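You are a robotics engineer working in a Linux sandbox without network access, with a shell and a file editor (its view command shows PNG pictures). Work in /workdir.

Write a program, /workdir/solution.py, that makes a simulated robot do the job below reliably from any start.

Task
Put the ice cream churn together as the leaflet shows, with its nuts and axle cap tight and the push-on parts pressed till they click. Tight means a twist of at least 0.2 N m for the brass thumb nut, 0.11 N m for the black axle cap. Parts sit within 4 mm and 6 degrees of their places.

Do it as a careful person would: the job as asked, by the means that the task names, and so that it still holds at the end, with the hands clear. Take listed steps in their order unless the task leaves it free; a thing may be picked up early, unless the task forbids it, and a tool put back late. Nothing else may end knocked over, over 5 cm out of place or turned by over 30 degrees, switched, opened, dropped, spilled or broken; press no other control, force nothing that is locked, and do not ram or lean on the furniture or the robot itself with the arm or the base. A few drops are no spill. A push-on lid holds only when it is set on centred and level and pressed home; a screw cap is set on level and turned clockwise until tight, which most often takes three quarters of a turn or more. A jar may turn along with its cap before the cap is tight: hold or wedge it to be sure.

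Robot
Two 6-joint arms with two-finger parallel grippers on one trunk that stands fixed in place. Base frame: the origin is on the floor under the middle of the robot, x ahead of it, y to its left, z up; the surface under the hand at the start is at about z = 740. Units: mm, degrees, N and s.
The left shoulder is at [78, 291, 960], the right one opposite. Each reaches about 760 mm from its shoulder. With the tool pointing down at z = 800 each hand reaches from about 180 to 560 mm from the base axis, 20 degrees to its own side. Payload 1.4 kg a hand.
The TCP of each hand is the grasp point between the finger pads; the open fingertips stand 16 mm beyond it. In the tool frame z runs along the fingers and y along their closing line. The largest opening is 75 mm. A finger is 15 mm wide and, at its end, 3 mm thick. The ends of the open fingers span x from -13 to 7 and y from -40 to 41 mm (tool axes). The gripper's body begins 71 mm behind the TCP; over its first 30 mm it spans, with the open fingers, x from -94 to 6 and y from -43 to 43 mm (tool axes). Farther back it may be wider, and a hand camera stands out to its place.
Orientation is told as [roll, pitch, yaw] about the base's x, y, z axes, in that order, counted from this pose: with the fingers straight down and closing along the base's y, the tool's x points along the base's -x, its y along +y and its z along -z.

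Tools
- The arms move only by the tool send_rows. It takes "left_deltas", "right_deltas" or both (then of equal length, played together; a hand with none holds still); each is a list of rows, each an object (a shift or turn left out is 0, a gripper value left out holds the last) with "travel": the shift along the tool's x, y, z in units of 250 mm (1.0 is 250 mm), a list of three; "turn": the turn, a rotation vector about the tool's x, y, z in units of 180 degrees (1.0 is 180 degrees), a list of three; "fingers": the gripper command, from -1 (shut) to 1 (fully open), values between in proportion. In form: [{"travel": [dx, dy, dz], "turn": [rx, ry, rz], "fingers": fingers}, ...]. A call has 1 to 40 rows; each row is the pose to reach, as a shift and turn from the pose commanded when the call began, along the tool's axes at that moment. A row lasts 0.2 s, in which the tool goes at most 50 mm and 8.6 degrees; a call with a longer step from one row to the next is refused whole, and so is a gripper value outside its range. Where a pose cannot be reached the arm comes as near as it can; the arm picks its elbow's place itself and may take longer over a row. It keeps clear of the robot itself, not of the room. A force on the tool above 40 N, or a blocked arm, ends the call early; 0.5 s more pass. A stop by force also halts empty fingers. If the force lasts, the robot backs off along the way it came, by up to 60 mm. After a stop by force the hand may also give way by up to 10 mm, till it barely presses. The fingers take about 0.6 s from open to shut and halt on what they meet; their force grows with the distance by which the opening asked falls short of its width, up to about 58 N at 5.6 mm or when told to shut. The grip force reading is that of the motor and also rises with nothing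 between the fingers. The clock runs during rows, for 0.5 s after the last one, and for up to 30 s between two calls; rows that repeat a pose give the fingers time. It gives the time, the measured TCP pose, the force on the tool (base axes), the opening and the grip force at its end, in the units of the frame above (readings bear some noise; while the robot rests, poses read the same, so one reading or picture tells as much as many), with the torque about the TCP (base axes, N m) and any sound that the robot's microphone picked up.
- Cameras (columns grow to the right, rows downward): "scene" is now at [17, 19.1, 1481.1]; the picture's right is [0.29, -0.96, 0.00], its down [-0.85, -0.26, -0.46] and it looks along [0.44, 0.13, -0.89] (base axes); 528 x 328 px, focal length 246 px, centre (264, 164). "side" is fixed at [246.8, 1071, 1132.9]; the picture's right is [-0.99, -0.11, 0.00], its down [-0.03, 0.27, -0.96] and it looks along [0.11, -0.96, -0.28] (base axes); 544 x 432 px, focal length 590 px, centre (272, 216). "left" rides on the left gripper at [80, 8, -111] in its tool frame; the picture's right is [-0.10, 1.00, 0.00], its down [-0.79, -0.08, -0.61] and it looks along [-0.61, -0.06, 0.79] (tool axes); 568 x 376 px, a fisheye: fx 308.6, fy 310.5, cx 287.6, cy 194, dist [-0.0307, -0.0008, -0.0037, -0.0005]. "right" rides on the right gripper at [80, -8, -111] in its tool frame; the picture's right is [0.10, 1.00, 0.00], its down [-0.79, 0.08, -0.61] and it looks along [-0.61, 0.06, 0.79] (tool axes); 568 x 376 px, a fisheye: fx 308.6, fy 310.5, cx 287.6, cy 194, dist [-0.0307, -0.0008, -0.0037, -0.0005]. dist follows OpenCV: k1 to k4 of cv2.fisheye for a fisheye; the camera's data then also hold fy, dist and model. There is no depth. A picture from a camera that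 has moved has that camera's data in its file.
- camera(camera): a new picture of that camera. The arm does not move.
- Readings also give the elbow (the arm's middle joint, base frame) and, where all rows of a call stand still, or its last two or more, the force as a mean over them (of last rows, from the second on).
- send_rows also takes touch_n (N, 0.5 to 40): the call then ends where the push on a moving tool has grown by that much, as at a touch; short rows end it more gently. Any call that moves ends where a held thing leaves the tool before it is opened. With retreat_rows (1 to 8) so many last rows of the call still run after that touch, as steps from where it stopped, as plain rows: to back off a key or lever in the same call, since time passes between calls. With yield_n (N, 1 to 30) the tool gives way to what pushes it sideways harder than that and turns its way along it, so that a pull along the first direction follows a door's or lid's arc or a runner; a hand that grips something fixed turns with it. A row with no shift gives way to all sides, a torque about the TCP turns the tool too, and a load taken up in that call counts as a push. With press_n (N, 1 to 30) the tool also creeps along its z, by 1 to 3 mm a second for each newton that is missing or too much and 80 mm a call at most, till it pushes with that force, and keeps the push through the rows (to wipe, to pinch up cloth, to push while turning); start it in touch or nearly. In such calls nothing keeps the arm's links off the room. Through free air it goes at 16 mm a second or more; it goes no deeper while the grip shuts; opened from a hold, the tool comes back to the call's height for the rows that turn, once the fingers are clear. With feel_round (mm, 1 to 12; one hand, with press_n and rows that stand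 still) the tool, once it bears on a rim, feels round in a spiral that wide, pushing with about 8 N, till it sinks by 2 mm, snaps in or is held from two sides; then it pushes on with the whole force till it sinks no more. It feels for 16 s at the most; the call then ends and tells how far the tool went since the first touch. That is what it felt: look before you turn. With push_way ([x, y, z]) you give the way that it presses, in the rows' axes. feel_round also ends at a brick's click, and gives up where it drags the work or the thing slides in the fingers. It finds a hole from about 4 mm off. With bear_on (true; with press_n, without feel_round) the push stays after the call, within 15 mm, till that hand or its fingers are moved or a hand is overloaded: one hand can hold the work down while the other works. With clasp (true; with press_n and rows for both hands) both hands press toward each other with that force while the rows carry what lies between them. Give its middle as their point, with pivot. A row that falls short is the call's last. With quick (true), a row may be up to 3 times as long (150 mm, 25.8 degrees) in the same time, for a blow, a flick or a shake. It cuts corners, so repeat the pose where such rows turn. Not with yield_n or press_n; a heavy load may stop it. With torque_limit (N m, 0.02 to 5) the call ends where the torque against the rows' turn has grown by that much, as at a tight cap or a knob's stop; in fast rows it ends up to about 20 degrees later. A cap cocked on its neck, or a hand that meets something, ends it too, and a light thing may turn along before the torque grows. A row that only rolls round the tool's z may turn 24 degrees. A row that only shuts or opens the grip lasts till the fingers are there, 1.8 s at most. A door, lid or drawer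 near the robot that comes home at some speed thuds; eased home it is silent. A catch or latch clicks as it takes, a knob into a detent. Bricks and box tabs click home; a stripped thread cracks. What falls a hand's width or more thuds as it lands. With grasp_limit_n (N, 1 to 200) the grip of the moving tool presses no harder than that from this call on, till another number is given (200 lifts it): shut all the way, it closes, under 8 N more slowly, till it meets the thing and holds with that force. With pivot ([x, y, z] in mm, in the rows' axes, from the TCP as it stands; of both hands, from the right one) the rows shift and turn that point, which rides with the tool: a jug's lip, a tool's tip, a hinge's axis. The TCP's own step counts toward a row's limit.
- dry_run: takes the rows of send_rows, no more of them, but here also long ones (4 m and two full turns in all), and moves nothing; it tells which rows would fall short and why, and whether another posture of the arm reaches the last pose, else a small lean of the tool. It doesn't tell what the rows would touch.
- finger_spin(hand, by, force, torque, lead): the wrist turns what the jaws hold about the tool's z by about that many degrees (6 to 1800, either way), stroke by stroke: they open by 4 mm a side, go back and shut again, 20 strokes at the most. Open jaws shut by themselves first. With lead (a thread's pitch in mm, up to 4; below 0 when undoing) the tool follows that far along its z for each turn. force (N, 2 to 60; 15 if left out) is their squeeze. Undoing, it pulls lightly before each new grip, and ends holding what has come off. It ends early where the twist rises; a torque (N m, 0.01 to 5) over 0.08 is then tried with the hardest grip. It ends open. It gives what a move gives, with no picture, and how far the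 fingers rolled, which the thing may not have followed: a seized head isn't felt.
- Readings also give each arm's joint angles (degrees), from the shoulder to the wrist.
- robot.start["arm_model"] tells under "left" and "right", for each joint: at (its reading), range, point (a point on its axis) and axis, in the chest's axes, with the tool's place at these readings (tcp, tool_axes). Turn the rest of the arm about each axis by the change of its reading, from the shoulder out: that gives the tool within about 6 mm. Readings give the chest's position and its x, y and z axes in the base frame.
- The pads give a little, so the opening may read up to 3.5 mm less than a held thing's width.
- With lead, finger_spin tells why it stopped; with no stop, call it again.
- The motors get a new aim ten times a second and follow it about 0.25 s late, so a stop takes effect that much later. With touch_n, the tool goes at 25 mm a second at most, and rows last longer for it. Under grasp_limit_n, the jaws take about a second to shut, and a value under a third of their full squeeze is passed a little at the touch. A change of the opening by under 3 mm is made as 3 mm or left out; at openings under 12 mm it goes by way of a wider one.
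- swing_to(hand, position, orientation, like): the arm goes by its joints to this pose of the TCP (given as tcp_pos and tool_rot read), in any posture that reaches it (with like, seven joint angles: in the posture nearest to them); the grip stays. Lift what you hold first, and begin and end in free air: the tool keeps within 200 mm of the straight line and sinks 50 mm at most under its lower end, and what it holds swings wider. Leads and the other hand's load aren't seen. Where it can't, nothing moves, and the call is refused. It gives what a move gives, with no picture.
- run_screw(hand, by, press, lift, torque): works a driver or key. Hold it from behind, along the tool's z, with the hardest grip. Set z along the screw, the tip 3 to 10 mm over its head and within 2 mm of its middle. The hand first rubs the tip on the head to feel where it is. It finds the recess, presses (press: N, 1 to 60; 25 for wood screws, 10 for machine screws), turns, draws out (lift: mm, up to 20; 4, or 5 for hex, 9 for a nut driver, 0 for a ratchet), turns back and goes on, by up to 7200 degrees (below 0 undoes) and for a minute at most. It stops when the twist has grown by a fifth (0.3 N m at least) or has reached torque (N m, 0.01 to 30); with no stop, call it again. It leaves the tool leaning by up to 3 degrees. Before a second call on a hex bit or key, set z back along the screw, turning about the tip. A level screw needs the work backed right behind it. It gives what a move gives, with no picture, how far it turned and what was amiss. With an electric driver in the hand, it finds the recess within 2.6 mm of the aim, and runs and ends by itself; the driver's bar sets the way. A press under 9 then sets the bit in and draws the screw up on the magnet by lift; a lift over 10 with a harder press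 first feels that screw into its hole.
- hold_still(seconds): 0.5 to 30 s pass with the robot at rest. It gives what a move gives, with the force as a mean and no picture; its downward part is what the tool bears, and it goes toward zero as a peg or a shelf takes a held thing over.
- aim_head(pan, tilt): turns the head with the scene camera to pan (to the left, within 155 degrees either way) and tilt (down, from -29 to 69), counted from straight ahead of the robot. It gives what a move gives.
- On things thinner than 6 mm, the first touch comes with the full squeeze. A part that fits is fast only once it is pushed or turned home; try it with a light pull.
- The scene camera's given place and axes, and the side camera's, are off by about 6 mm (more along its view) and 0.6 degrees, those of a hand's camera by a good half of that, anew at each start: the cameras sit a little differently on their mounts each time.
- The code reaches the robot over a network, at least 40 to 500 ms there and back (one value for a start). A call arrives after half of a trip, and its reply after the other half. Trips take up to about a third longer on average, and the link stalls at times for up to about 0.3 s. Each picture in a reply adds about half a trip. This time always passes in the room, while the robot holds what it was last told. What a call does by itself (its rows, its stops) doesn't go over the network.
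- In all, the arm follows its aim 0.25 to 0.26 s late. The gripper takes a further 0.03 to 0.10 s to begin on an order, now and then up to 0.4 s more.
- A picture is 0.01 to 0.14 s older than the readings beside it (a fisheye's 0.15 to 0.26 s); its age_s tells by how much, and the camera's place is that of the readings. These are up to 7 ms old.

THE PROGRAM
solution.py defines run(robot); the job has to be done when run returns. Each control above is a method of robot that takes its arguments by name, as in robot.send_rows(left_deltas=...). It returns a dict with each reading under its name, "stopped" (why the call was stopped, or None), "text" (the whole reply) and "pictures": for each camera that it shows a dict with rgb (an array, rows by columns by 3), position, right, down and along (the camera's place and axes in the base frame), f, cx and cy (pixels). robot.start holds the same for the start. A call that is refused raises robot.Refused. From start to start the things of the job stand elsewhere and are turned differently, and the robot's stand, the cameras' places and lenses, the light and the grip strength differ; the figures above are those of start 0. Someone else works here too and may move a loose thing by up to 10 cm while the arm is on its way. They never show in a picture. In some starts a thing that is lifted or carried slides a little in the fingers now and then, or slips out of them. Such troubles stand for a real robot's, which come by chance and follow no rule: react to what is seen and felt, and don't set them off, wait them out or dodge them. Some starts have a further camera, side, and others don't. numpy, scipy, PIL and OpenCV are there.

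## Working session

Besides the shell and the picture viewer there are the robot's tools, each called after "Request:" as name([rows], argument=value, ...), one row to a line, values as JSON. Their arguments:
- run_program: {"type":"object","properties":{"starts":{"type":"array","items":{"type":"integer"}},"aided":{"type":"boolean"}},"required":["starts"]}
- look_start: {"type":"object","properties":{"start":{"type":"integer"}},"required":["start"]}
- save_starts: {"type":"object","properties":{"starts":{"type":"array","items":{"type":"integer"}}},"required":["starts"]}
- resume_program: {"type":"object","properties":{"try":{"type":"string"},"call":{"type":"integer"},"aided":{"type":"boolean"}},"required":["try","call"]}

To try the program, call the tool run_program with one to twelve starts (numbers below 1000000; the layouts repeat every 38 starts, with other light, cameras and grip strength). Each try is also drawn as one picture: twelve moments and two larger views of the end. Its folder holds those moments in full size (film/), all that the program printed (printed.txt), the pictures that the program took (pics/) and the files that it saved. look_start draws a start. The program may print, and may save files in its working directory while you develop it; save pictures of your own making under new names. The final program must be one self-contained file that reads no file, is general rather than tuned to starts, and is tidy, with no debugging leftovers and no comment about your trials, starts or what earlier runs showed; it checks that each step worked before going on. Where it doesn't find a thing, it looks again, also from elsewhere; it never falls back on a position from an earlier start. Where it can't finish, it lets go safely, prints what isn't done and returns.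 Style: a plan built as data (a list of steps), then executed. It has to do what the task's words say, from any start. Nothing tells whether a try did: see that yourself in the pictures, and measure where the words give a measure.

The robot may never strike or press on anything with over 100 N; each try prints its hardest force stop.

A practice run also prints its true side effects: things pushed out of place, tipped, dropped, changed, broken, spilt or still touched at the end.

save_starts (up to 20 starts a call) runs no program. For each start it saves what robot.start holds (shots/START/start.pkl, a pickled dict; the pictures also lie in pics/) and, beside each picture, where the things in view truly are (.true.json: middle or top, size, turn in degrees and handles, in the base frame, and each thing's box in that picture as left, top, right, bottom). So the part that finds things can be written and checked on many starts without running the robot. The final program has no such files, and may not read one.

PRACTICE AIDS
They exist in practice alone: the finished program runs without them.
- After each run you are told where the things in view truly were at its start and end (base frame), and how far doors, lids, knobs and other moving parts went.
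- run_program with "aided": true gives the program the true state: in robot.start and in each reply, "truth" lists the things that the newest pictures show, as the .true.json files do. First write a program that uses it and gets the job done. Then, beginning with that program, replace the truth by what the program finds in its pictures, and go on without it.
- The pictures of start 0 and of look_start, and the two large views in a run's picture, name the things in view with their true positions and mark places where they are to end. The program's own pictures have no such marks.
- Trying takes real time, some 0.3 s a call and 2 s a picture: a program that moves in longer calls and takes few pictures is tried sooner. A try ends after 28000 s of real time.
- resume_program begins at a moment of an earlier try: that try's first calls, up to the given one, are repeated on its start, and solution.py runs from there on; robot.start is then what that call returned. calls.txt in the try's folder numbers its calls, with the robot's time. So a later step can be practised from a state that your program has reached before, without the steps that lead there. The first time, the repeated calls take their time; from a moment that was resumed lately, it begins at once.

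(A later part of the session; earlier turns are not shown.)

View /workdir/v/a.png

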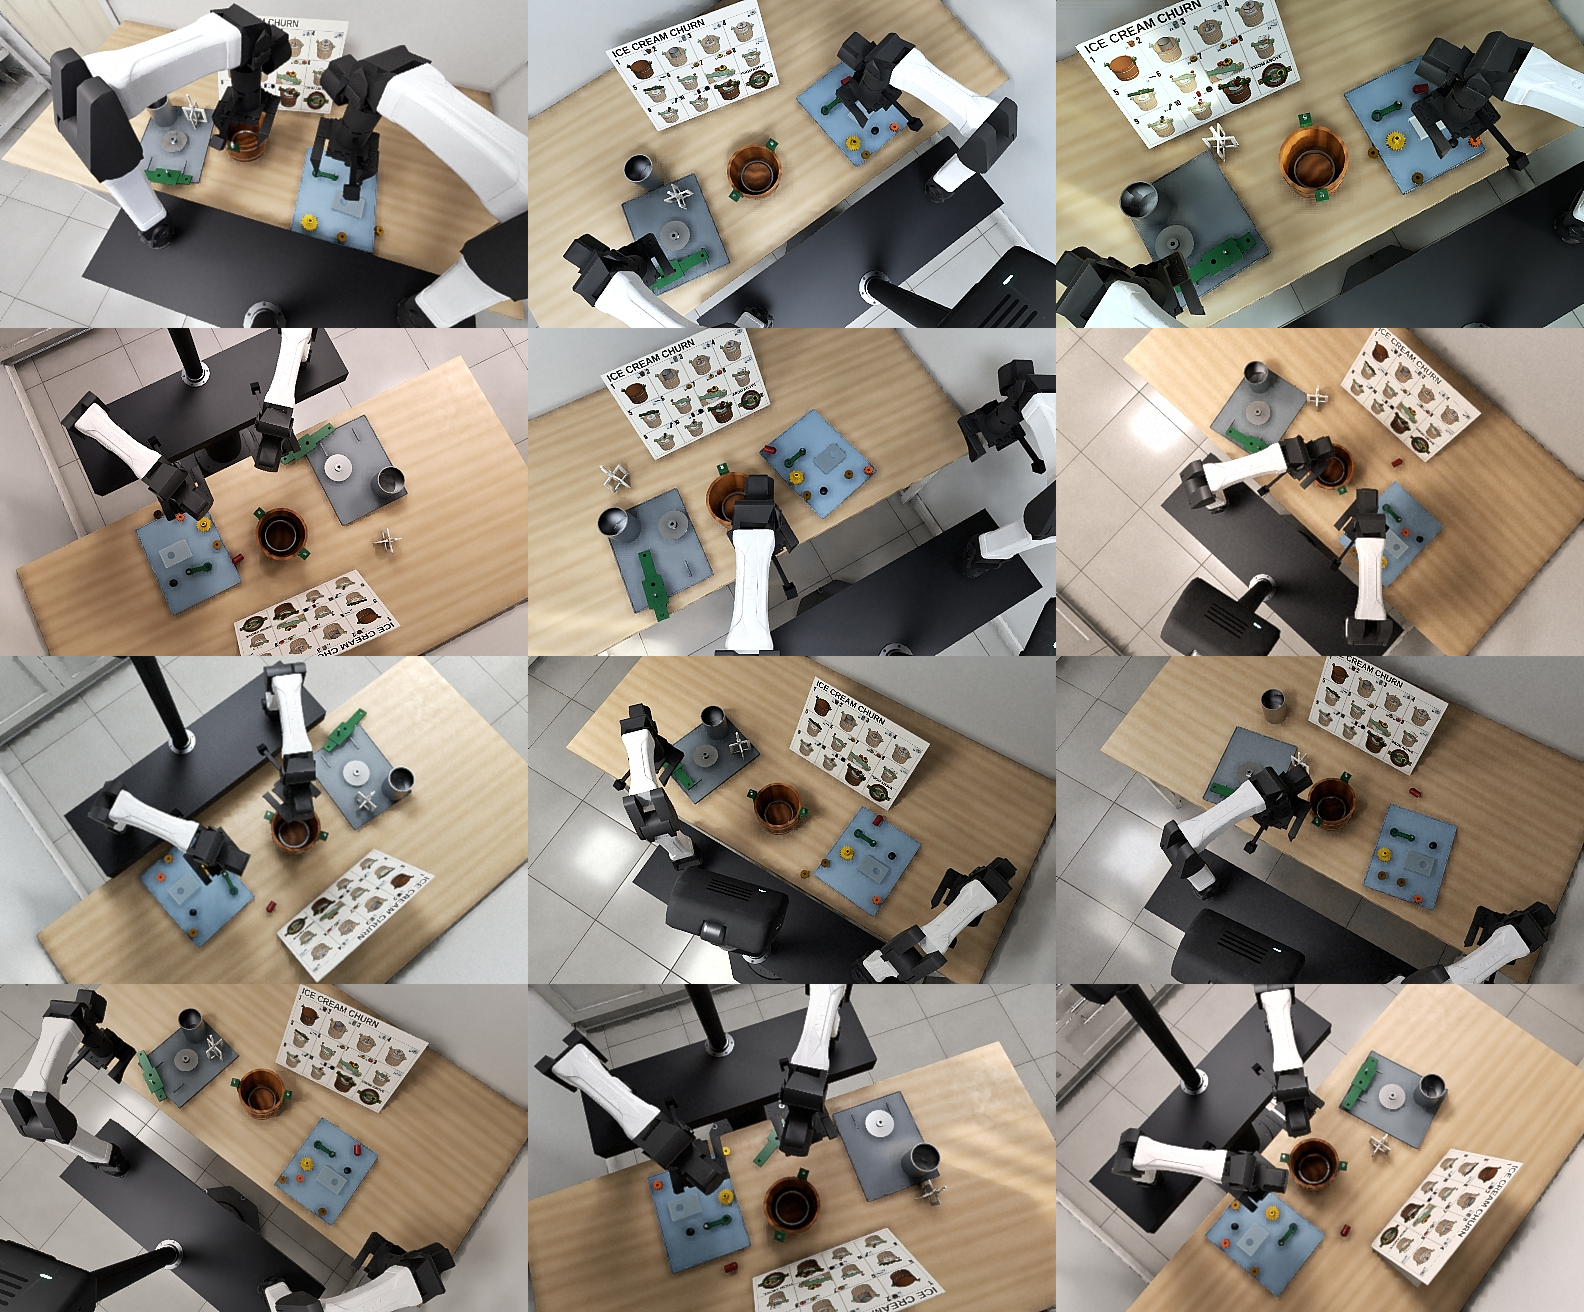

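View /workdir/v/b.png

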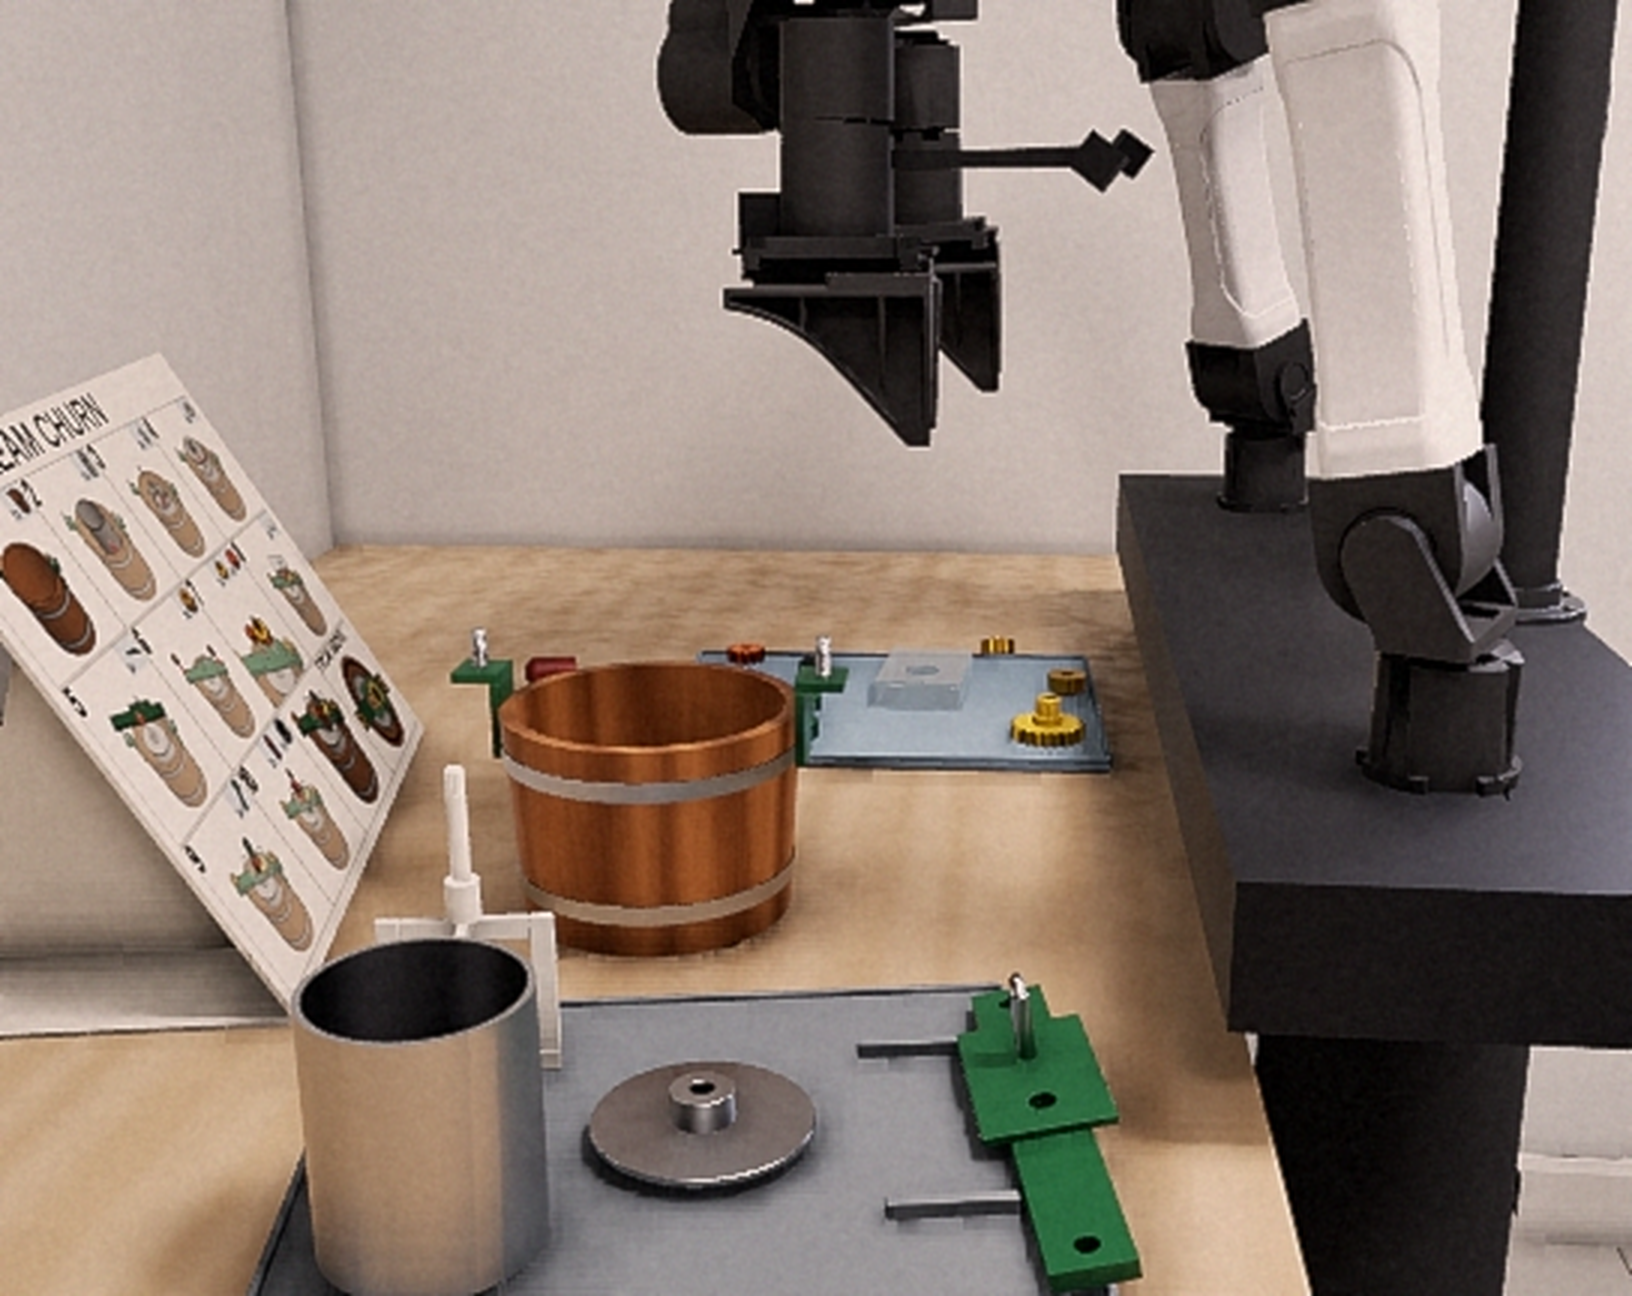

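```bash
cd /workdir && python3 -c "
import pickle,numpy as np
np.set_printoptions(precision=2,suppress=True,linewidth=200)
for s in range(38):
    d=pickle.load(open(f'shots/{s}/start.pkl','rb'))
    p=d['pictures']
    print(s,'chest',d['chest position'],'L',d['left_tcp_pos'],d['left_tool_rot'],'R',d['right_tcp_pos'],d['right_tool_rot'],'head',d.get('head pan, tilt'),'base',d['arm_model']['left']['point'][0],d['arm_model']['right']['point'][0])
    print('    sc',p['scene']['position'].round(),p['scene']['along'],p['scene']['f'],p['scene']['rgb'].shape[:2],'side',p['side']['position'].round(),p['side']['f'],'hand',p['left']['f'],p['left']['cx'],p['left']['cy'],p['right']['f'],p['left']['rgb'].shape[:2])
"

```

```text
0 chest [0.0, 0.1, 959.9] L [296.6, 154.2, 999.2] [0.2, -0.3, -0.2] R [267.2, -60.1, 999.5] [-0.1, -0.3, 0.2] head [16.8, 62.9] base [60.0, 300.0, -40.9] [60.0, -300.0, -40.9]
    sc [  17.   19. 1481.] [ 0.44  0.13 -0.89] 246.4 (328, 528) side [ 247. 1071. 1133.] 589.8 hand 308.6 287.6 194.0 308.6 (376, 568)
1 chest [0.1, 0.0, 960.0] L [292.3, 418.7, 996.5] [0.7, 0.0, 0.3] R [314.4, -237.6, 999.3] [0.5, -0.2, 0.0] head None base [60.0, 300.0, -40.9] [60.0, -300.0, -40.9]
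    sc [ 195.  114. 1893.] [ 0.16 -0.12 -0.98] 375.9 (328, 528) side [ -13.  905. 1148.] 527.3 hand 308.6 287.6 194.0 308.6 (376, 568)
2 chest [0.1, -0.1, 959.9] L [251.3, 472.1, 998.7] [0.3, 0.6, 0.1] R [304.5, -132.8, 999.4] [0.5, 0.0, 0.3] head None base [60.0, 300.0, -40.9] [60.0, -300.0, -40.9]
    sc [ 181.  221. 1816.] [ 0.25 -0.13 -0.96] 450.6 (328, 528) side [-220. 1143. 1340.] 593.5 hand 308.6 287.6 194.0 308.6 (376, 568)
3 chest [-0.0, -0.0, 960.1] L [259.1, 85.4, 999.6] [-0.6, 0.0, -0.2] R [286.9, -169.2, 1021.7] [0.4, 0.1, 0.0] head None base [60.0, 300.0, -40.9] [60.0, -300.0, -40.9]
    sc [ 574.  -57. 2199.] [-0.13  0.06 -0.99] 450.6 (328, 528) side [ -65.  797. 1200.] 467.1 hand 308.6 287.6 194.0 308.6 (376, 568)
4 chest [0.1, -0.0, 960.0] L [297.1, 150.2, 999.9] [-0.5, 0.1, 0.0] R [278.6, -440.2, 995.5] [-0.7, 0.0, -0.4] head None base [60.0, 300.0, -40.9] [60.0, -300.0, -40.9]
    sc [ 158.  179. 1859.] [ 0.28 -0.15 -0.95] 379.4 (328, 528) side [-290. 1013. 1396.] 593.5 hand 308.6 287.6 194.0 308.6 (376, 568)
5 chest [-0.1, 0.1, 960.1] L [288.1, 167.9, 998.5] [1.0, 0.8, -0.1] R [259.6, -86.6, 999.8] [0.0, -0.5, 0.3] head None base [60.0, 300.0, -40.9] [60.0, -300.0, -40.9]
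    sc [ 229.   10. 2218.] [ 0.06  0.06 -1.  ] 410.4 (328, 528) side [ -10.  949. 1220.] 540.9 hand 308.6 287.6 194.0 308.6 (376, 568)
6 chest [-0.0, -0.1, 960.0] L [310.0, 116.2, 1000.0] [-0.7, 0.4, -0.3] R [303.1, -137.8, 999.8] [0.6, 0.0, 0.2] head None base [60.0, 300.0, -40.9] [60.0, -300.0, -40.9]
    sc [ 566. -147. 2216.] [-0.18  0.14 -0.97] 450.6 (328, 528) side [ 131.  987. 1311.] 461.8 hand 308.6 287.6 194.0 308.6 (376, 568)
7 chest [0.2, -0.0, 959.9] L [215.4, 506.5, 998.6] [0.8, 0.2, 0.2] R [295.4, -406.1, 998.5] [-0.3, 0.4, -0.3] head None base [60.0, 300.0, -40.9] [60.0, -300.0, -40.9]
    sc [ -38. -124. 2240.] [ 0.27  0.16 -0.95] 450.6 (328, 528) side [ 440. 1450. 1333.] 593.5 hand 308.6 287.6 194.0 308.6 (376, 568)
8 chest [-0.1, 0.2, 960.1] L [287.2, 168.7, 1031.4] [-0.5, 0.1, -0.1] R [272.1, -452.5, 997.2] [-0.6, 0.3, -0.2] head None base [60.0, 300.0, -40.9] [60.0, -300.0, -40.9]
    sc [  66.  -93. 2220.] [ 0.25  0.14 -0.96] 450.6 (328, 528) side [-114. 1169. 1377.] 593.5 hand 308.6 287.6 194.0 308.6 (376, 568)
9 chest [0.1, -0.1, 960.0] L [267.1, 455.2, 996.9] [0.8, 0.0, 0.2] R [257.5, -468.5, 998.9] [-0.4, 0.3, -0.1] head None base [60.0, 300.0, -40.9] [60.0, -300.0, -40.9]
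    sc [ 242. -160. 1903.] [ 0.15  0.11 -0.98] 333.5 (328, 528) side [-318.  667. 1232.] 465.6 hand 308.6 287.6 194.0 308.6 (376, 568)
10 chest [-0.1, 0.0, 960.0] L [307.1, 126.8, 999.6] [-0.4, 0.1, -0.2] R [307.6, -125.1, 999.9] [0.6, 0.1, 0.1] head None base [60.0, 300.0, -40.9] [60.0, -300.0, -40.9]
    sc [ 567.   32. 1822.] [-0.23  0.09 -0.97] 351.5 (328, 528) side [  25.  901. 1214.] 477.7 hand 308.6 287.6 194.0 308.6 (376, 568)
11 chest [0.1, 0.2, 960.0] L [260.7, 85.2, 999.5] [0.0, -0.4, -0.2] R [307.8, -125.0, 1000.1] [0.5, 0.2, 0.3] head None base [60.0, 300.0, -40.9] [60.0, -300.0, -40.9]
    sc [ 581. -155. 2181.] [-0.14  0.17 -0.97] 445.6 (328, 528) side [ -84. 1184. 1314.] 593.5 hand 308.6 287.6 194.0 308.6 (376, 568)
12 chest [0.2, -0.2, 960.1] L [261.0, 86.3, 999.2] [0.2, -0.4, 0.0] R [324.0, -224.6, 999.6] [0.6, -0.3, 0.1] head None base [60.0, 300.0, -40.9] [60.0, -300.0, -40.9]
    sc [ 242.  360. 1814.] [ 0.1  -0.29 -0.95] 356.3 (328, 528) side [ 238.  912. 1222.] 543.3 hand 308.6 287.6 194.0 308.6 (376, 568)
13 chest [-0.1, -0.1, 960.0] L [234.8, 492.5, 998.3] [0.6, 0.1, 0.2] R [285.6, -427.5, 998.1] [-0.6, 0.2, 0.0] head None base [60.0, 300.0, -40.9] [60.0, -300.0, -40.9]
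    sc [ 214.   10. 1933.] [ 0.13  0.05 -0.99] 351.9 (328, 528) side [-124. 1336. 1245.] 593.5 hand 308.6 287.6 194.0 308.6 (376, 568)
14 chest [0.0, -0.0, 960.0] L [267.6, 291.4, 1030.4] [0.5, -0.1, 0.0] R [303.5, -389.4, 997.0] [-0.5, 0.6, -0.1] head None base [60.0, 300.0, -40.9] [60.0, -300.0, -40.9]
    sc [  64.  169. 1887.] [ 0.32 -0.07 -0.95] 414.4 (328, 528) side [-162.  933. 1199.] 518.4 hand 308.6 287.6 194.0 308.6 (376, 568)
15 chest [-0.1, -0.2, 959.9] L [302.6, 144.5, 999.9] [0.2, -0.7, -0.1] R [281.3, -436.7, 996.4] [-0.6, 0.0, 0.0] head None base [60.0, 300.0, -40.9] [60.0, -300.0, -40.9]
    sc [ -58.  146. 2198.] [ 0.37 -0.08 -0.93] 450.6 (328, 528) side [  21.  962. 1132.] 486.8 hand 308.6 287.6 194.0 308.6 (376, 568)
16 chest [-0.1, -0.0, 960.1] L [285.5, 431.5, 996.9] [0.7, -0.1, 0.2] R [320.2, -224.6, 999.8] [0.2, 0.9, 0.1] head None base [60.0, 300.0, -40.9] [60.0, -300.0, -40.9]
    sc [ 112. -364. 2123.] [ 0.22  0.27 -0.94] 450.6 (328, 528) side [ 835.  828. 1226.] 516.2 hand 308.6 287.6 194.0 308.6 (376, 568)
17 chest [-0.1, 0.0, 959.9] L [265.1, 69.7, 999.4] [0.1, -0.5, -0.2] R [253.1, -477.1, 998.2] [-0.8, -0.1, -0.1] head None base [60.0, 300.0, -40.9] [60.0, -300.0, -40.9]
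    sc [ 104. -218. 2225.] [ 0.22  0.19 -0.96] 450.6 (328, 528) side [ 120.  926. 1285.] 475.1 hand 308.6 287.6 194.0 308.6 (376, 568)
18 chest [0.0, -0.0, 959.9] L [282.4, 434.5, 1000.2] [0.8, -0.2, 0.3] R [317.6, -231.4, 998.4] [0.3, 0.3, 0.3] head None base [60.0, 300.0, -40.9] [60.0, -300.0, -40.9]
    sc [ 294.  345. 1813.] [ 0.14 -0.3  -0.94] 376.1 (328, 528) side [-164. 1174. 1220.] 593.5 hand 308.6 287.6 194.0 308.6 (376, 568)
19 chest [-0.1, 0.0, 960.1] L [276.6, 443.6, 995.4] [0.7, -0.1, 0.2] R [307.0, -132.8, 999.2] [-0.3, -0.3, 0.3] head None base [60.0, 300.0, -40.9] [60.0, -300.0, -40.9]
    sc [ 591. -171. 1810.] [-0.23  0.21 -0.95] 343.7 (328, 528) side [-228. -568. 1276.] 549.1 hand 308.6 287.6 194.0 308.6 (376, 568)
20 chest [-0.0, -0.0, 960.1] L [287.4, 162.8, 998.6] [0.3, 1.3, -0.1] R [271.6, -453.8, 998.2] [-0.5, 0.2, -0.2] head None base [60.0, 300.0, -40.9] [60.0, -300.0, -40.9]
    sc [ 164.   20. 1891.] [ 0.23 -0.01 -0.97] 404.9 (328, 528) side [  92.  911. 1294.] 537.7 hand 308.6 287.6 194.0 308.6 (376, 568)
21 chest [-0.1, 0.0, 960.1] L [292.1, 158.5, 1029.4] [-0.7, 0.0, -0.2] R [279.8, -438.8, 996.9] [-0.8, 0.1, -0.2] head None base [60.0, 300.0, -40.9] [60.0, -300.0, -40.9]
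    sc [  80.  -38. 2199.] [ 0.22  0.06 -0.97] 450.6 (328, 528) side [   8.  865. 1140.] 476.8 hand 308.6 287.6 194.0 308.6 (376, 568)
22 chest [0.1, -0.2, 959.9] L [268.3, 55.4, 1000.0] [0.0, -0.5, -0.3] R [328.2, -217.6, 999.6] [0.4, 0.1, -0.1] head None base [60.0, 300.0, -40.9] [60.0, -300.0, -40.9]
    sc [ 760.   -5. 1801.] [-0.34  0.04 -0.94] 404.1 (328, 528) side [ 172.  901. 1076.] 490.9 hand 308.6 287.6 194.0 308.6 (376, 568)
23 chest [0.0, 0.0, 960.1] L [309.3, 124.7, 999.5] [-0.1, -0.1, -0.3] R [256.2, -474.6, 997.0] [-0.9, 0.0, -0.2] head None base [60.0, 300.0, -40.9] [60.0, -300.0, -40.9]
    sc [ 176.   53. 1924.] [ 0.23 -0.06 -0.97] 408.0 (328, 528) side [ -53.  850. 1340.] 478.7 hand 308.6 287.6 194.0 308.6 (376, 568)
24 chest [0.1, 0.1, 960.1] L [258.8, 469.6, 997.7] [0.8, 0.1, 0.2] R [267.3, -455.3, 996.6] [-0.7, -0.1, -0.1] head None base [60.0, 300.0, -40.9] [60.0, -300.0, -40.9]
    sc [ 105.   71. 1882.] [ 0.23 -0.06 -0.97] 415.7 (328, 528) side [ 495.  990. 1147.] 524.7 hand 308.6 287.6 194.0 308.6 (376, 568)
25 chest [-0.1, 0.3, 959.9] L [229.3, 486.8, 1030.8] [0.9, 0.1, 0.3] R [287.2, -428.3, 997.4] [-0.6, -0.1, -0.3] head None base [60.0, 300.0, -40.9] [60.0, -300.0, -40.9]
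    sc [ 122.  -14. 1876.] [ 0.3   0.08 -0.95] 408.9 (328, 528) side [ 923.  881. 1328.] 534.0 hand 308.6 287.6 194.0 308.6 (376, 568)
26 chest [0.0, -0.1, 960.0] L [302.0, 146.1, 999.7] [0.2, -0.5, 0.0] R [282.9, -434.6, 997.2] [-0.8, 0.0, -0.4] head None base [60.0, 300.0, -40.9] [60.0, -300.0, -40.9]
    sc [  48.  164. 2222.] [ 0.21 -0.08 -0.97] 450.6 (328, 528) side [ 102.  968. 1148.] 540.9 hand 308.6 287.6 194.0 308.6 (376, 568)
27 chest [0.2, 0.0, 959.9] L [272.5, 28.4, 1000.3] [0.0, -0.5, -0.2] R [221.5, -507.6, 998.5] [-0.6, 0.0, -0.3] head None base [60.0, 300.0, -40.9] [60.0, -300.0, -40.9]
    sc [ -38.  -28. 2151.] [ 0.34  0.   -0.94] 450.6 (328, 528) side [  -6.  755. 1129.] 465.3 hand 308.6 287.6 194.0 308.6 (376, 568)
28 chest [-0.1, 0.2, 959.9] L [256.5, 300.6, 998.6] [0.5, -0.2, -0.1] R [270.1, -29.4, 1000.1] [0.4, 0.2, 0.2] head None base [60.0, 300.0, -40.9] [60.0, -300.0, -40.9]
    sc [ 218.  347. 1840.] [ 0.09 -0.12 -0.99] 313.5 (328, 528) side [  49. 1092. 1193.] 515.4 hand 308.6 287.6 194.0 308.6 (376, 568)
29 chest [0.0, 0.1, 959.9] L [270.4, 43.9, 1000.1] [0.1, -0.4, -0.2] R [322.9, -225.5, 999.5] [0.4, -0.1, 0.1] head None base [60.0, 300.0, -40.9] [60.0, -300.0, -40.9]
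    sc [ 391. -397. 2189.] [-0.07  0.24 -0.97] 441.4 (328, 528) side [  97.  883. 1300.] 566.8 hand 308.6 287.6 194.0 308.6 (376, 568)
30 chest [0.2, -0.0, 960.1] L [312.9, 242.2, 999.7] [0.0, -0.6, -0.1] R [273.0, -14.6, 1000.5] [0.0, -0.5, 0.3] head None base [60.0, 300.0, -40.9] [60.0, -300.0, -40.9]
    sc [ -30.  255. 2164.] [ 0.29 -0.03 -0.96] 450.6 (328, 528) side [ 182. 1121. 1089.] 547.1 hand 308.6 287.6 194.0 308.6 (376, 568)
31 chest [0.1, -0.2, 960.1] L [276.6, 440.5, 998.4] [0.7, 0.2, 0.1] R [327.6, -218.1, 999.2] [0.4, 0.0, 0.0] head None base [60.0, 300.0, -40.9] [60.0, -300.0, -40.9]
    sc [ 141.  169. 1841.] [ 0.3  -0.15 -0.94] 373.2 (328, 528) side [-718. 1125. 1590.] 593.5 hand 308.6 287.6 194.0 308.6 (376, 568)
32 chest [-0.2, -0.1, 959.9] L [238.5, 489.4, 998.3] [0.8, 0.2, 0.3] R [283.0, -432.0, 997.5] [-0.5, 0.1, -0.2] head None base [60.0, 300.0, -40.9] [60.0, -300.0, -40.9]
    sc [ 363.   61. 1950.] [ 0.05  0.07 -1.  ] 350.8 (328, 528) side [ -69.  930. 1190.] 546.7 hand 308.6 287.6 194.0 308.6 (376, 568)
33 chest [0.1, 0.0, 960.0] L [292.3, 164.0, 999.1] [0.4, -0.3, -0.1] R [305.6, -142.3, 1002.1] [0.4, -0.9, 0.0] head None base [60.0, 300.0, -40.9] [60.0, -300.0, -40.9]
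    sc [ 190.  321. 1837.] [ 0.15 -0.17 -0.97] 350.4 (328, 528) side [-172. 1563. 1621.] 593.5 hand 308.6 287.6 194.0 308.6 (376, 568)
34 chest [0.1, -0.0, 959.8] L [269.5, 49.4, 999.8] [0.0, -0.5, -0.2] R [238.3, -489.9, 997.0] [-0.7, 0.0, -0.1] head None base [60.0, 300.0, -40.9] [60.0, -300.0, -40.9]
    sc [ 262.  133. 1839.] [ 0.15 -0.13 -0.98] 375.4 (328, 528) side [ 266.  837. 1194.] 509.2 hand 308.6 287.6 194.0 308.6 (376, 568)
35 chest [-0.2, -0.0, 960.2] L [265.3, 60.9, 1001.0] [-0.8, -0.1, -0.2] R [294.3, -154.2, 999.0] [0.3, 0.2, 0.2] head None base [60.0, 300.0, -40.9] [60.0, -300.0, -40.9]
    sc [ 638.  -15. 1868.] [-0.23  0.07 -0.97] 418.5 (328, 528) side [ 224.  946. 1198.] 507.1 hand 308.6 287.6 194.0 308.6 (376, 568)
36 chest [0.1, -0.2, 960.0] L [252.8, 473.4, 997.9] [0.6, 0.3, 0.2] R [272.0, -450.1, 998.0] [-0.9, -0.2, -0.3] head None base [60.0, 300.0, -40.9] [60.0, -300.0, -40.9]
    sc [ 150.  -76. 1884.] [ 0.25  0.14 -0.96] 320.2 (328, 528) side [ 888.  881. 1334.] 525.1 hand 308.6 287.6 194.0 308.6 (376, 568)
37 chest [-0.1, 0.1, 960.0] L [234.9, 498.6, 998.0] [0.6, 0.1, 0.2] R [265.8, -66.5, 1000.3] [0.3, -0.6, 0.2] head None base [60.0, 300.0, -40.9] [60.0, -300.0, -40.9]
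    sc [ 249.  370. 1788.] [ 0.19 -0.24 -0.95] 354.0 (328, 528) side [ 975. -497. 1234.] 492.0 hand 308.6 287.6 194.0 308.6 (376, 568)
```

```bash
cd /workdir && python3 -c "
from PIL import Image
ims=[Image.open(f'shots/{s}/pics/000_side.png') for s in [1,3,9,14,16,19,22,27,37]]
W,H=ims[0].size
m=Image.new('RGB',(W*3,H*3))
for i,im in enumerate(ims): m.paste(im,((i%3)*W,(i//3)*H))
m.save('v/a.png')
"
```

```text
(no output)
```

View /workdir/v/a.png

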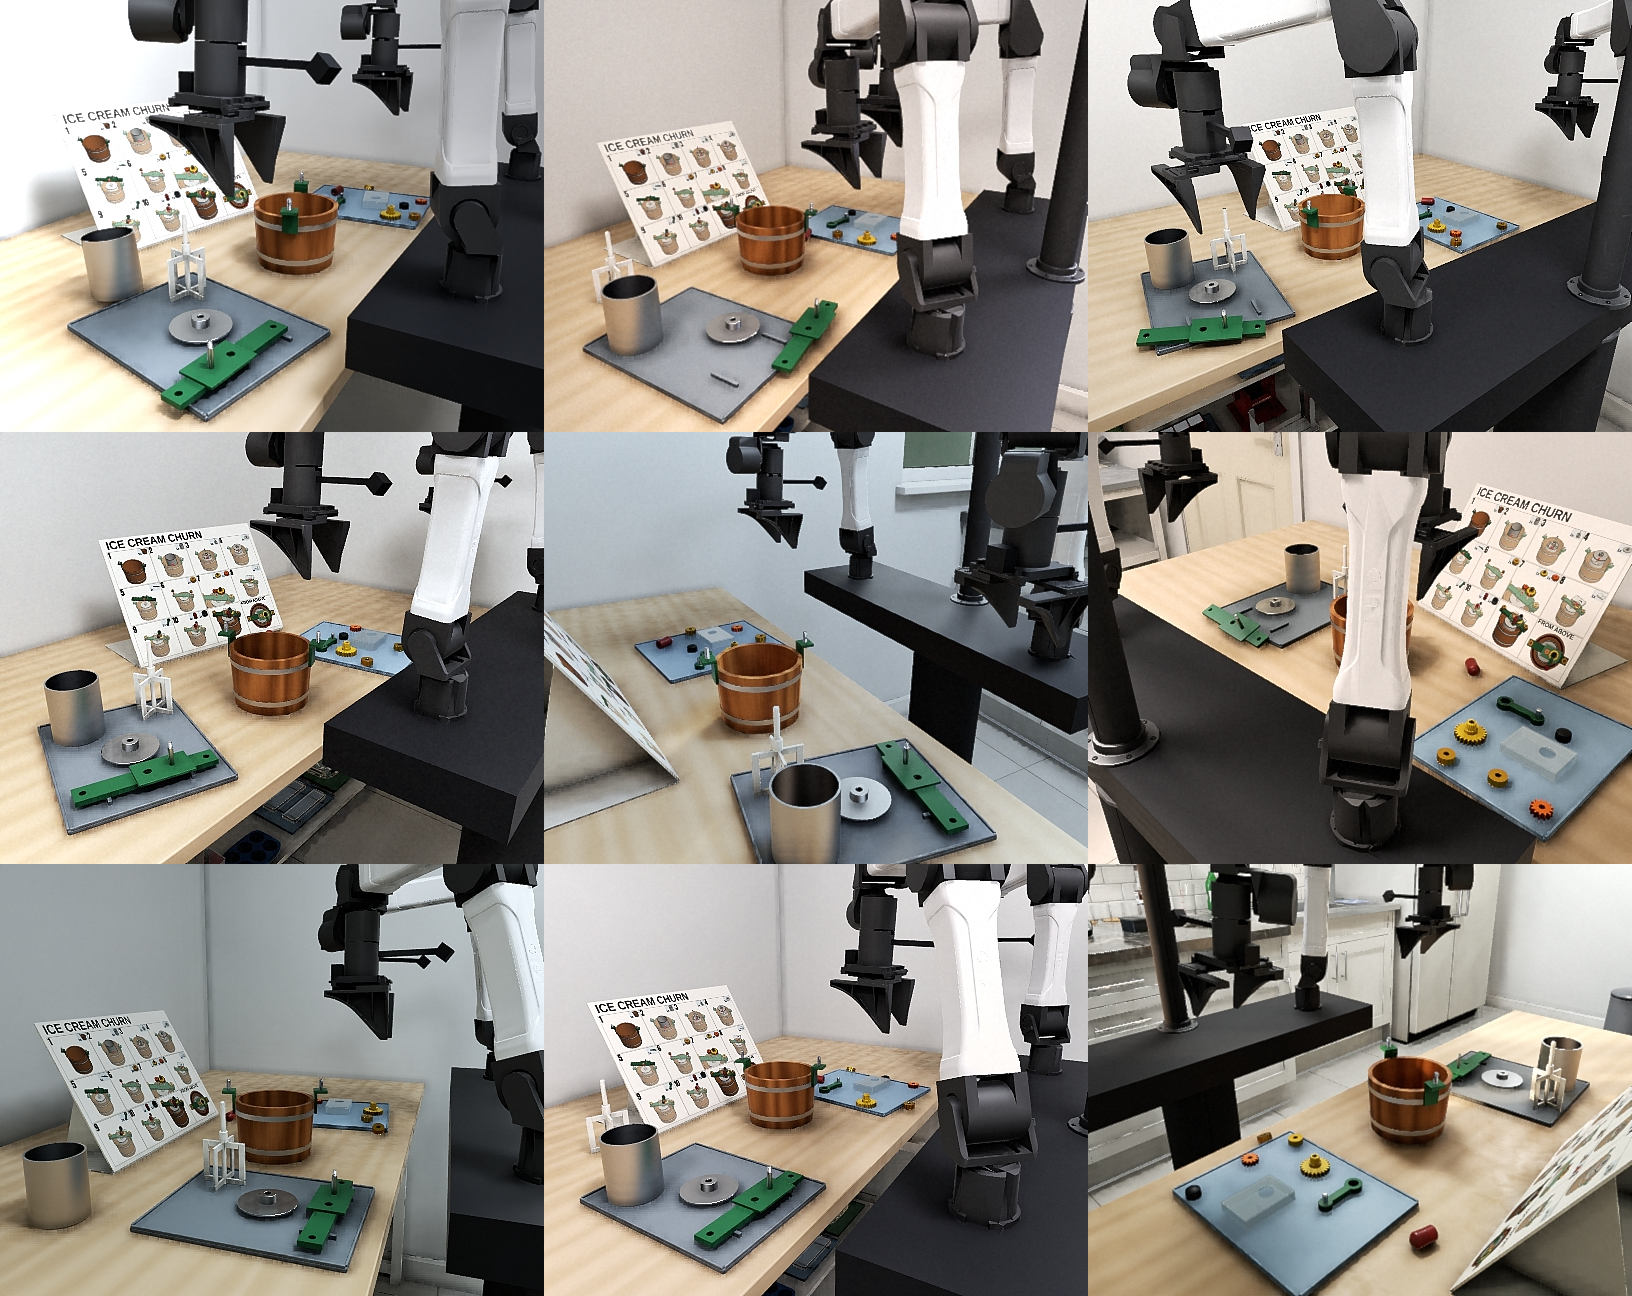

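Request:
look_start(start=1)

```text
time: 0.0
left_tcp_pos: [292.3, 418.7, 996.5]
left_tool_rot: [0.7, 0.0, 0.3]
left_contact_force: [0.3, 0.3, 0.2]
left_moment: [-0.01, 0.01, 0.02]
left_gripper_width: 75.0
left_finger_force: 0.0
left_joint angles: [-23.0, 6.0, 0.0, 94.5, 79.2, 90.6, -22.7]
left_elbow: [104.0, 319.0, 1222.9]
right_tcp_pos: [314.4, -237.6, 999.3]
right_tool_rot: [0.5, -0.2, 0.0]
right_contact_force: [-0.7, -0.3, 0.0]
right_moment: [0.01, -0.01, -0.01]
right_gripper_width: 75.0
right_finger_force: 0.1
right_joint angles: [11.6, 7.0, 0.0, 92.7, 80.0, 89.5, 11.6]
right_elbow: [110.9, -290.0, 1222.0]
chest position: [0.1, 0.0, 960.0]
chest axes: [[1.0, 0.0, 0.0], [0.0, 1.0, 0.0], [0.0, 0.0, 1.0]]
pictures: runs/003_start1/pics/000_scene.png, runs/003_start1/pics/000_right.png, runs/003_start1/pics/000_left.png, runs/003_start1/pics/000_side.png
```

```bash
cd /workdir && mkdir -p dev && cat > dev/base0.py <<'E'
import numpy as np, time, pickle, json
from scipy.spatial.transform import Rotation as Rot
R0=np.diag([-1.,1.,-1.])
def rpy2R(r): return Rot.from_euler('xyz',r,degrees=True).as_matrix()@R0
def R2rpy(R): return Rot.from_matrix(R@R0).as_euler('xyz',degrees=True)
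np.set_printoptions(precision=2,suppress=True,linewidth=200)
class Bot:
    def __init__(s,robot):
        s.r=robot; s.last=robot.start; s.log=[]
        s.cmd={h:(np.array(s.last[h+'_tcp_pos']),rpy2R(s.last[h+'_tool_rot'])) for h in('left','right')}
    def pose(s,h): return np.array(s.last[h+'_tcp_pos']),rpy2R(s.last[h+'_tool_rot'])
    def move(s,h,p,rpy=None,f=None,step=40,hold=0,**kw):
        p0,Ra=s.cmd[h]; p=np.array(p,float); Rb=Ra if rpy is None else (rpy2R(rpy) if np.ndim(rpy)==1 else rpy)
        d=Ra.T@(p-p0); w=Rot.from_matrix(Ra.T@Rb).as_rotvec(degrees=True)
        n=int(max(1,np.ceil(np.linalg.norm(d)/step),np.ceil(np.linalg.norm(w)/8)))
        rows=[dict(travel=list(d*k/n/250),turn=list(w*k/n/180)) for k in list(range(1,n+1))+[n]*hold]
        if f is not None:
            for r in rows: r['fingers']=f
        t=time.time()
        s.last=s.r.send_rows(**{h+'_deltas':rows},**kw); s.cmd[h]=(p,Rb)
        print(h,'cmd',p,R2rpy(Rb),'got',s.last[h+'_tcp_pos'],s.last[h+'_tool_rot'],'q',s.last[h+'_joint angles'],'F',s.last[h+'_contact_force'],s.last['stopped'],list(s.last.get('pictures',{})),round(time.time()-t,2),s.last['time'])
        return s.last
    def cam(s,c):
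        t=time.time(); r=s.r.camera(camera=c); s.log.append(r); print('cam',c,round(time.time()-t,2)); return r
E
cat dev/base0.py > solution.py; cat >> solution.py <<'E'
def run(robot):
    b=Bot(robot)
    print([a for a in dir(robot) if not a.startswith('_')])
    r=b.move('right',[300,-330,1000],[0,0,0])
    print(r['text']); print(r.keys())
    r=b.cam('right'); print(r['text']); print(r.keys())
    # leaflet of start 0
    c=np.array([707,176,873.]); yaw=11
    u=np.array([np.cos(np.radians(yaw)),np.sin(np.radians(yaw)),0]); v=np.array([-u[1],u[0],0])
    up=u*193/328+np.array([0,0,265/328]); n=-u*265/328+np.array([0,0,193/328])
    b.move('left',[450,150,1080],[0,-60,yaw]); b.cam('left')
    for a in (125,35,-40):
        for s in ((150,50,-50,-150) if a!=35 else (-150,-50,50,150)):
            p=c+up*(a+35)+v*s+n*45
            b.move('left',p,[0,-45 if a>0 else -30,yaw]); b.cam('left')
    b.move('left',[450,150,1080],[0,-30,yaw])
    r=robot.dry_run(left_deltas=[dict(travel=[-3,0,0])]); print(r)
    r=robot.hold_still(seconds=0.5); print(r['text'])
    pickle.dump(b.log,open('log.pkl','wb'))
E
```

```text
(no output)
```

Request:
run_program(starts=[0], aided=true)

```text
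start 0: the program ran to its end; ended at 23 s after 31 calls; force stops 0; side effects: none; picture: runs/004_start0/film.png
truly, at the start (base frame, mm): wooden churn pail middle [435.0, 212.0, 815.0], turned 180.0 degrees; cream can middle [455.0, 529.0, 798.0], turned -80.0 degrees; white dasher middle [475.0, 411.0, 817.0], turned -80.0 degrees; can lid middle [369.0, 453.0, 759.0], turned -80.0 degrees; green gear bridge middle [236.0, 437.0, 775.0], turned -81.0 degrees; large yellow gear middle [225.0, -57.0, 762.0], turned -121.0 degrees; brass thumb nut middle [210.0, -155.0, 755.0], turned -62.0 degrees; brass thumb nut middle [261.0, -257.0, 750.0], turned -64.0 degrees; small orange gear middle [453.0, -222.0, 753.0], turned 143.0 degrees; clear gear cover middle [312.0, -157.0, 757.0], turned 85.0 degrees; green crank middle [392.0, -75.0, 760.0], turned 2.0 degrees; black axle cap middle [395.0, -182.0, 756.0], turned -88.0 degrees; red crank grip middle [594.0, -170.0, 752.0], turned -159.0 degrees; blue gear board middle [338.0, -124.0, 745.0], turned -88.0 degrees; grey can board middle [376.0, 454.0, 747.0], turned -80.0 degrees; churn leaflet middle [707.0, 176.0, 873.0], turned -79.0 degrees
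truly, at the end (base frame, mm): wooden churn pail middle [435.0, 212.0, 815.0], turned 180.0 degrees; cream can middle [455.0, 529.0, 798.0], turned -80.0 degrees; white dasher middle [475.0, 411.0, 817.0], turned -80.0 degrees; can lid middle [369.0, 453.0, 759.0], turned -80.0 degrees; green gear bridge middle [236.0, 437.0, 775.0], turned -81.0 degrees; large yellow gear middle [225.0, -57.0, 762.0], turned -121.0 degrees; brass thumb nut middle [210.0, -155.0, 755.0], turned -62.0 degrees; brass thumb nut middle [261.0, -257.0, 750.0], turned -64.0 degrees; small orange gear middle [453.0, -222.0, 753.0], turned 143.0 degrees; clear gear cover middle [312.0, -157.0, 757.0], turned 85.0 degrees; green crank middle [392.0, -75.0, 760.0], turned 2.0 degrees; black axle cap middle [395.0, -182.0, 756.0], turned -88.0 degrees; red crank grip middle [594.0, -170.0, 752.0], turned -159.0 degrees; blue gear board middle [338.0, -124.0, 745.0], turned -88.0 degrees; grey can board middle [376.0, 454.0, 747.0], turned -80.0 degrees
'size': [90.0, 90.0, 22.0], 'yaw': -80.0, 'tilt': 0, 'foot_top_z': [748.0, 770.0]}, {'name': 'green gear bridge', 'centre': [236.0, 437.0, 775.0], 'size': [206.0, 54.0, 50.0], 'yaw': -81.0, 'tilt': 9, 'foot_top_z': [746.0, 804.0]}, {'name': 'large yellow gear', 'centre': [225.0, -57.0, 762.0], 'size': [44.0, 44.0, 28.0], 'yaw': -121.0, 'tilt': 0, 'foot_top_z': [748.0, 776.0]}, {'name': 'brass thumb nut', 'centre': [210.0, -155.0, 755.0], 'size': [27.0, 27.0, 15.0], 'yaw': -62.0, 'tilt': 0, 'foot_top_z': [748.0, 763.0]}, {'name': 'brass thumb nut', 'centre': [261.0, -257.0, 750.0], 'size': [27.0, 27.0, 15.0], 'yaw': -64.0, 'tilt': 25, 'foot_top_z': [736.0, 764.0]}, {'name': 'small orange gear', 'centre': [453.0, -222.0, 753.0], 'size': [24.0, 24.0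, 10.0], 'yaw': 143.0, 'tilt': 0, 'foot_top_z': [748.0, 758.0]}, {'name': 'clear gear cover', 'centre': [312.0, -157.0, 757.0], 'size': [90.0, 60.0, 19.0], 'yaw': 85.0, 'tilt': 0, 'foot_top_z': [748.0, 767.0]}, {'name': 'green crank', 'centre': [392.0, -75.0, 760.0], 'size': [28.0, 85.0, 25.0], 'yaw': 2.0, 'tilt': 0, 'foot_top_z': [748.0, 773.0]}, {'name': 'black axle cap', 'centre': [395.0, -182.0, 756.0], 'size': [24.0, 24.0, 16.0], 'yaw': -88.0, 'tilt': 0, 'foot_top_z': [748.0, 764.0]}, {'name': 'red crank grip', 'centre': [594.0, -170.0, 752.0], 'size': [24.0, 24.0, 38.0], 'yaw': -159.0, 'tilt': 88, 'foot_top_z': [739.0, 764.0]}, {'name': 'blue gear board', 'centre': [338.0, -124.0, 745.0], 'size': [240.0, 300.0, 11.0], 'yaw': -88.0, 'tilt': 0, 'foot_top_z': [740.0, 751.0]}, {'name': 'grey can board', 'centre': [376.0, 454.0, 747.0], 'size': [240.0, 300.0, 15.0], 'yaw': -80.0, 'tilt': 0, 'foot_top_z': [740.0, 755.0]}], 'pictures': {}}
time: 22.7
left_tcp_pos: [321.5, 377.7, 1064.4]
left_tool_rot: [0.2, -33.0, 11.2]
left_contact_force: [0.7, -0.1, -1.3]
left_mean force: [0.36, -0.74, -1.1]
left_moment: [0.04, -0.01, 0.02]
left_gripper_width: 74.9
left_finger_force: 0.1
left_joint angles: [-17.7, -17.7, 0.0, 103.3, 61.6, 86.6, -5.5]
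left_elbow: [1.9, 282.2, 1210.9]
right_tcp_pos: [296.9, -330.4, 999.8]
right_tool_rot: [-0.7, -0.3, 0.2]
right_contact_force: [-2.3, 0.7, -0.7]
right_mean force: [-1.67, 0.63, -1.21]
right_moment: [-0.06, 0.0, 0.0]
right_gripper_width: 74.9
right_finger_force: 0.1
right_joint angles: [-5.7, 2.0, 0.0, 98.0, 79.6, 90.7, -5.9]
right_elbow: [89.1, -303.0, 1223.9]
chest position: [0.0, 0.1, 959.9]
chest axes: [[1.0, 0.0, 0.0], [0.0, 1.0, 0.0], [0.0, 0.0, 1.0]]
head pan, tilt: [16.8, 62.9]
```

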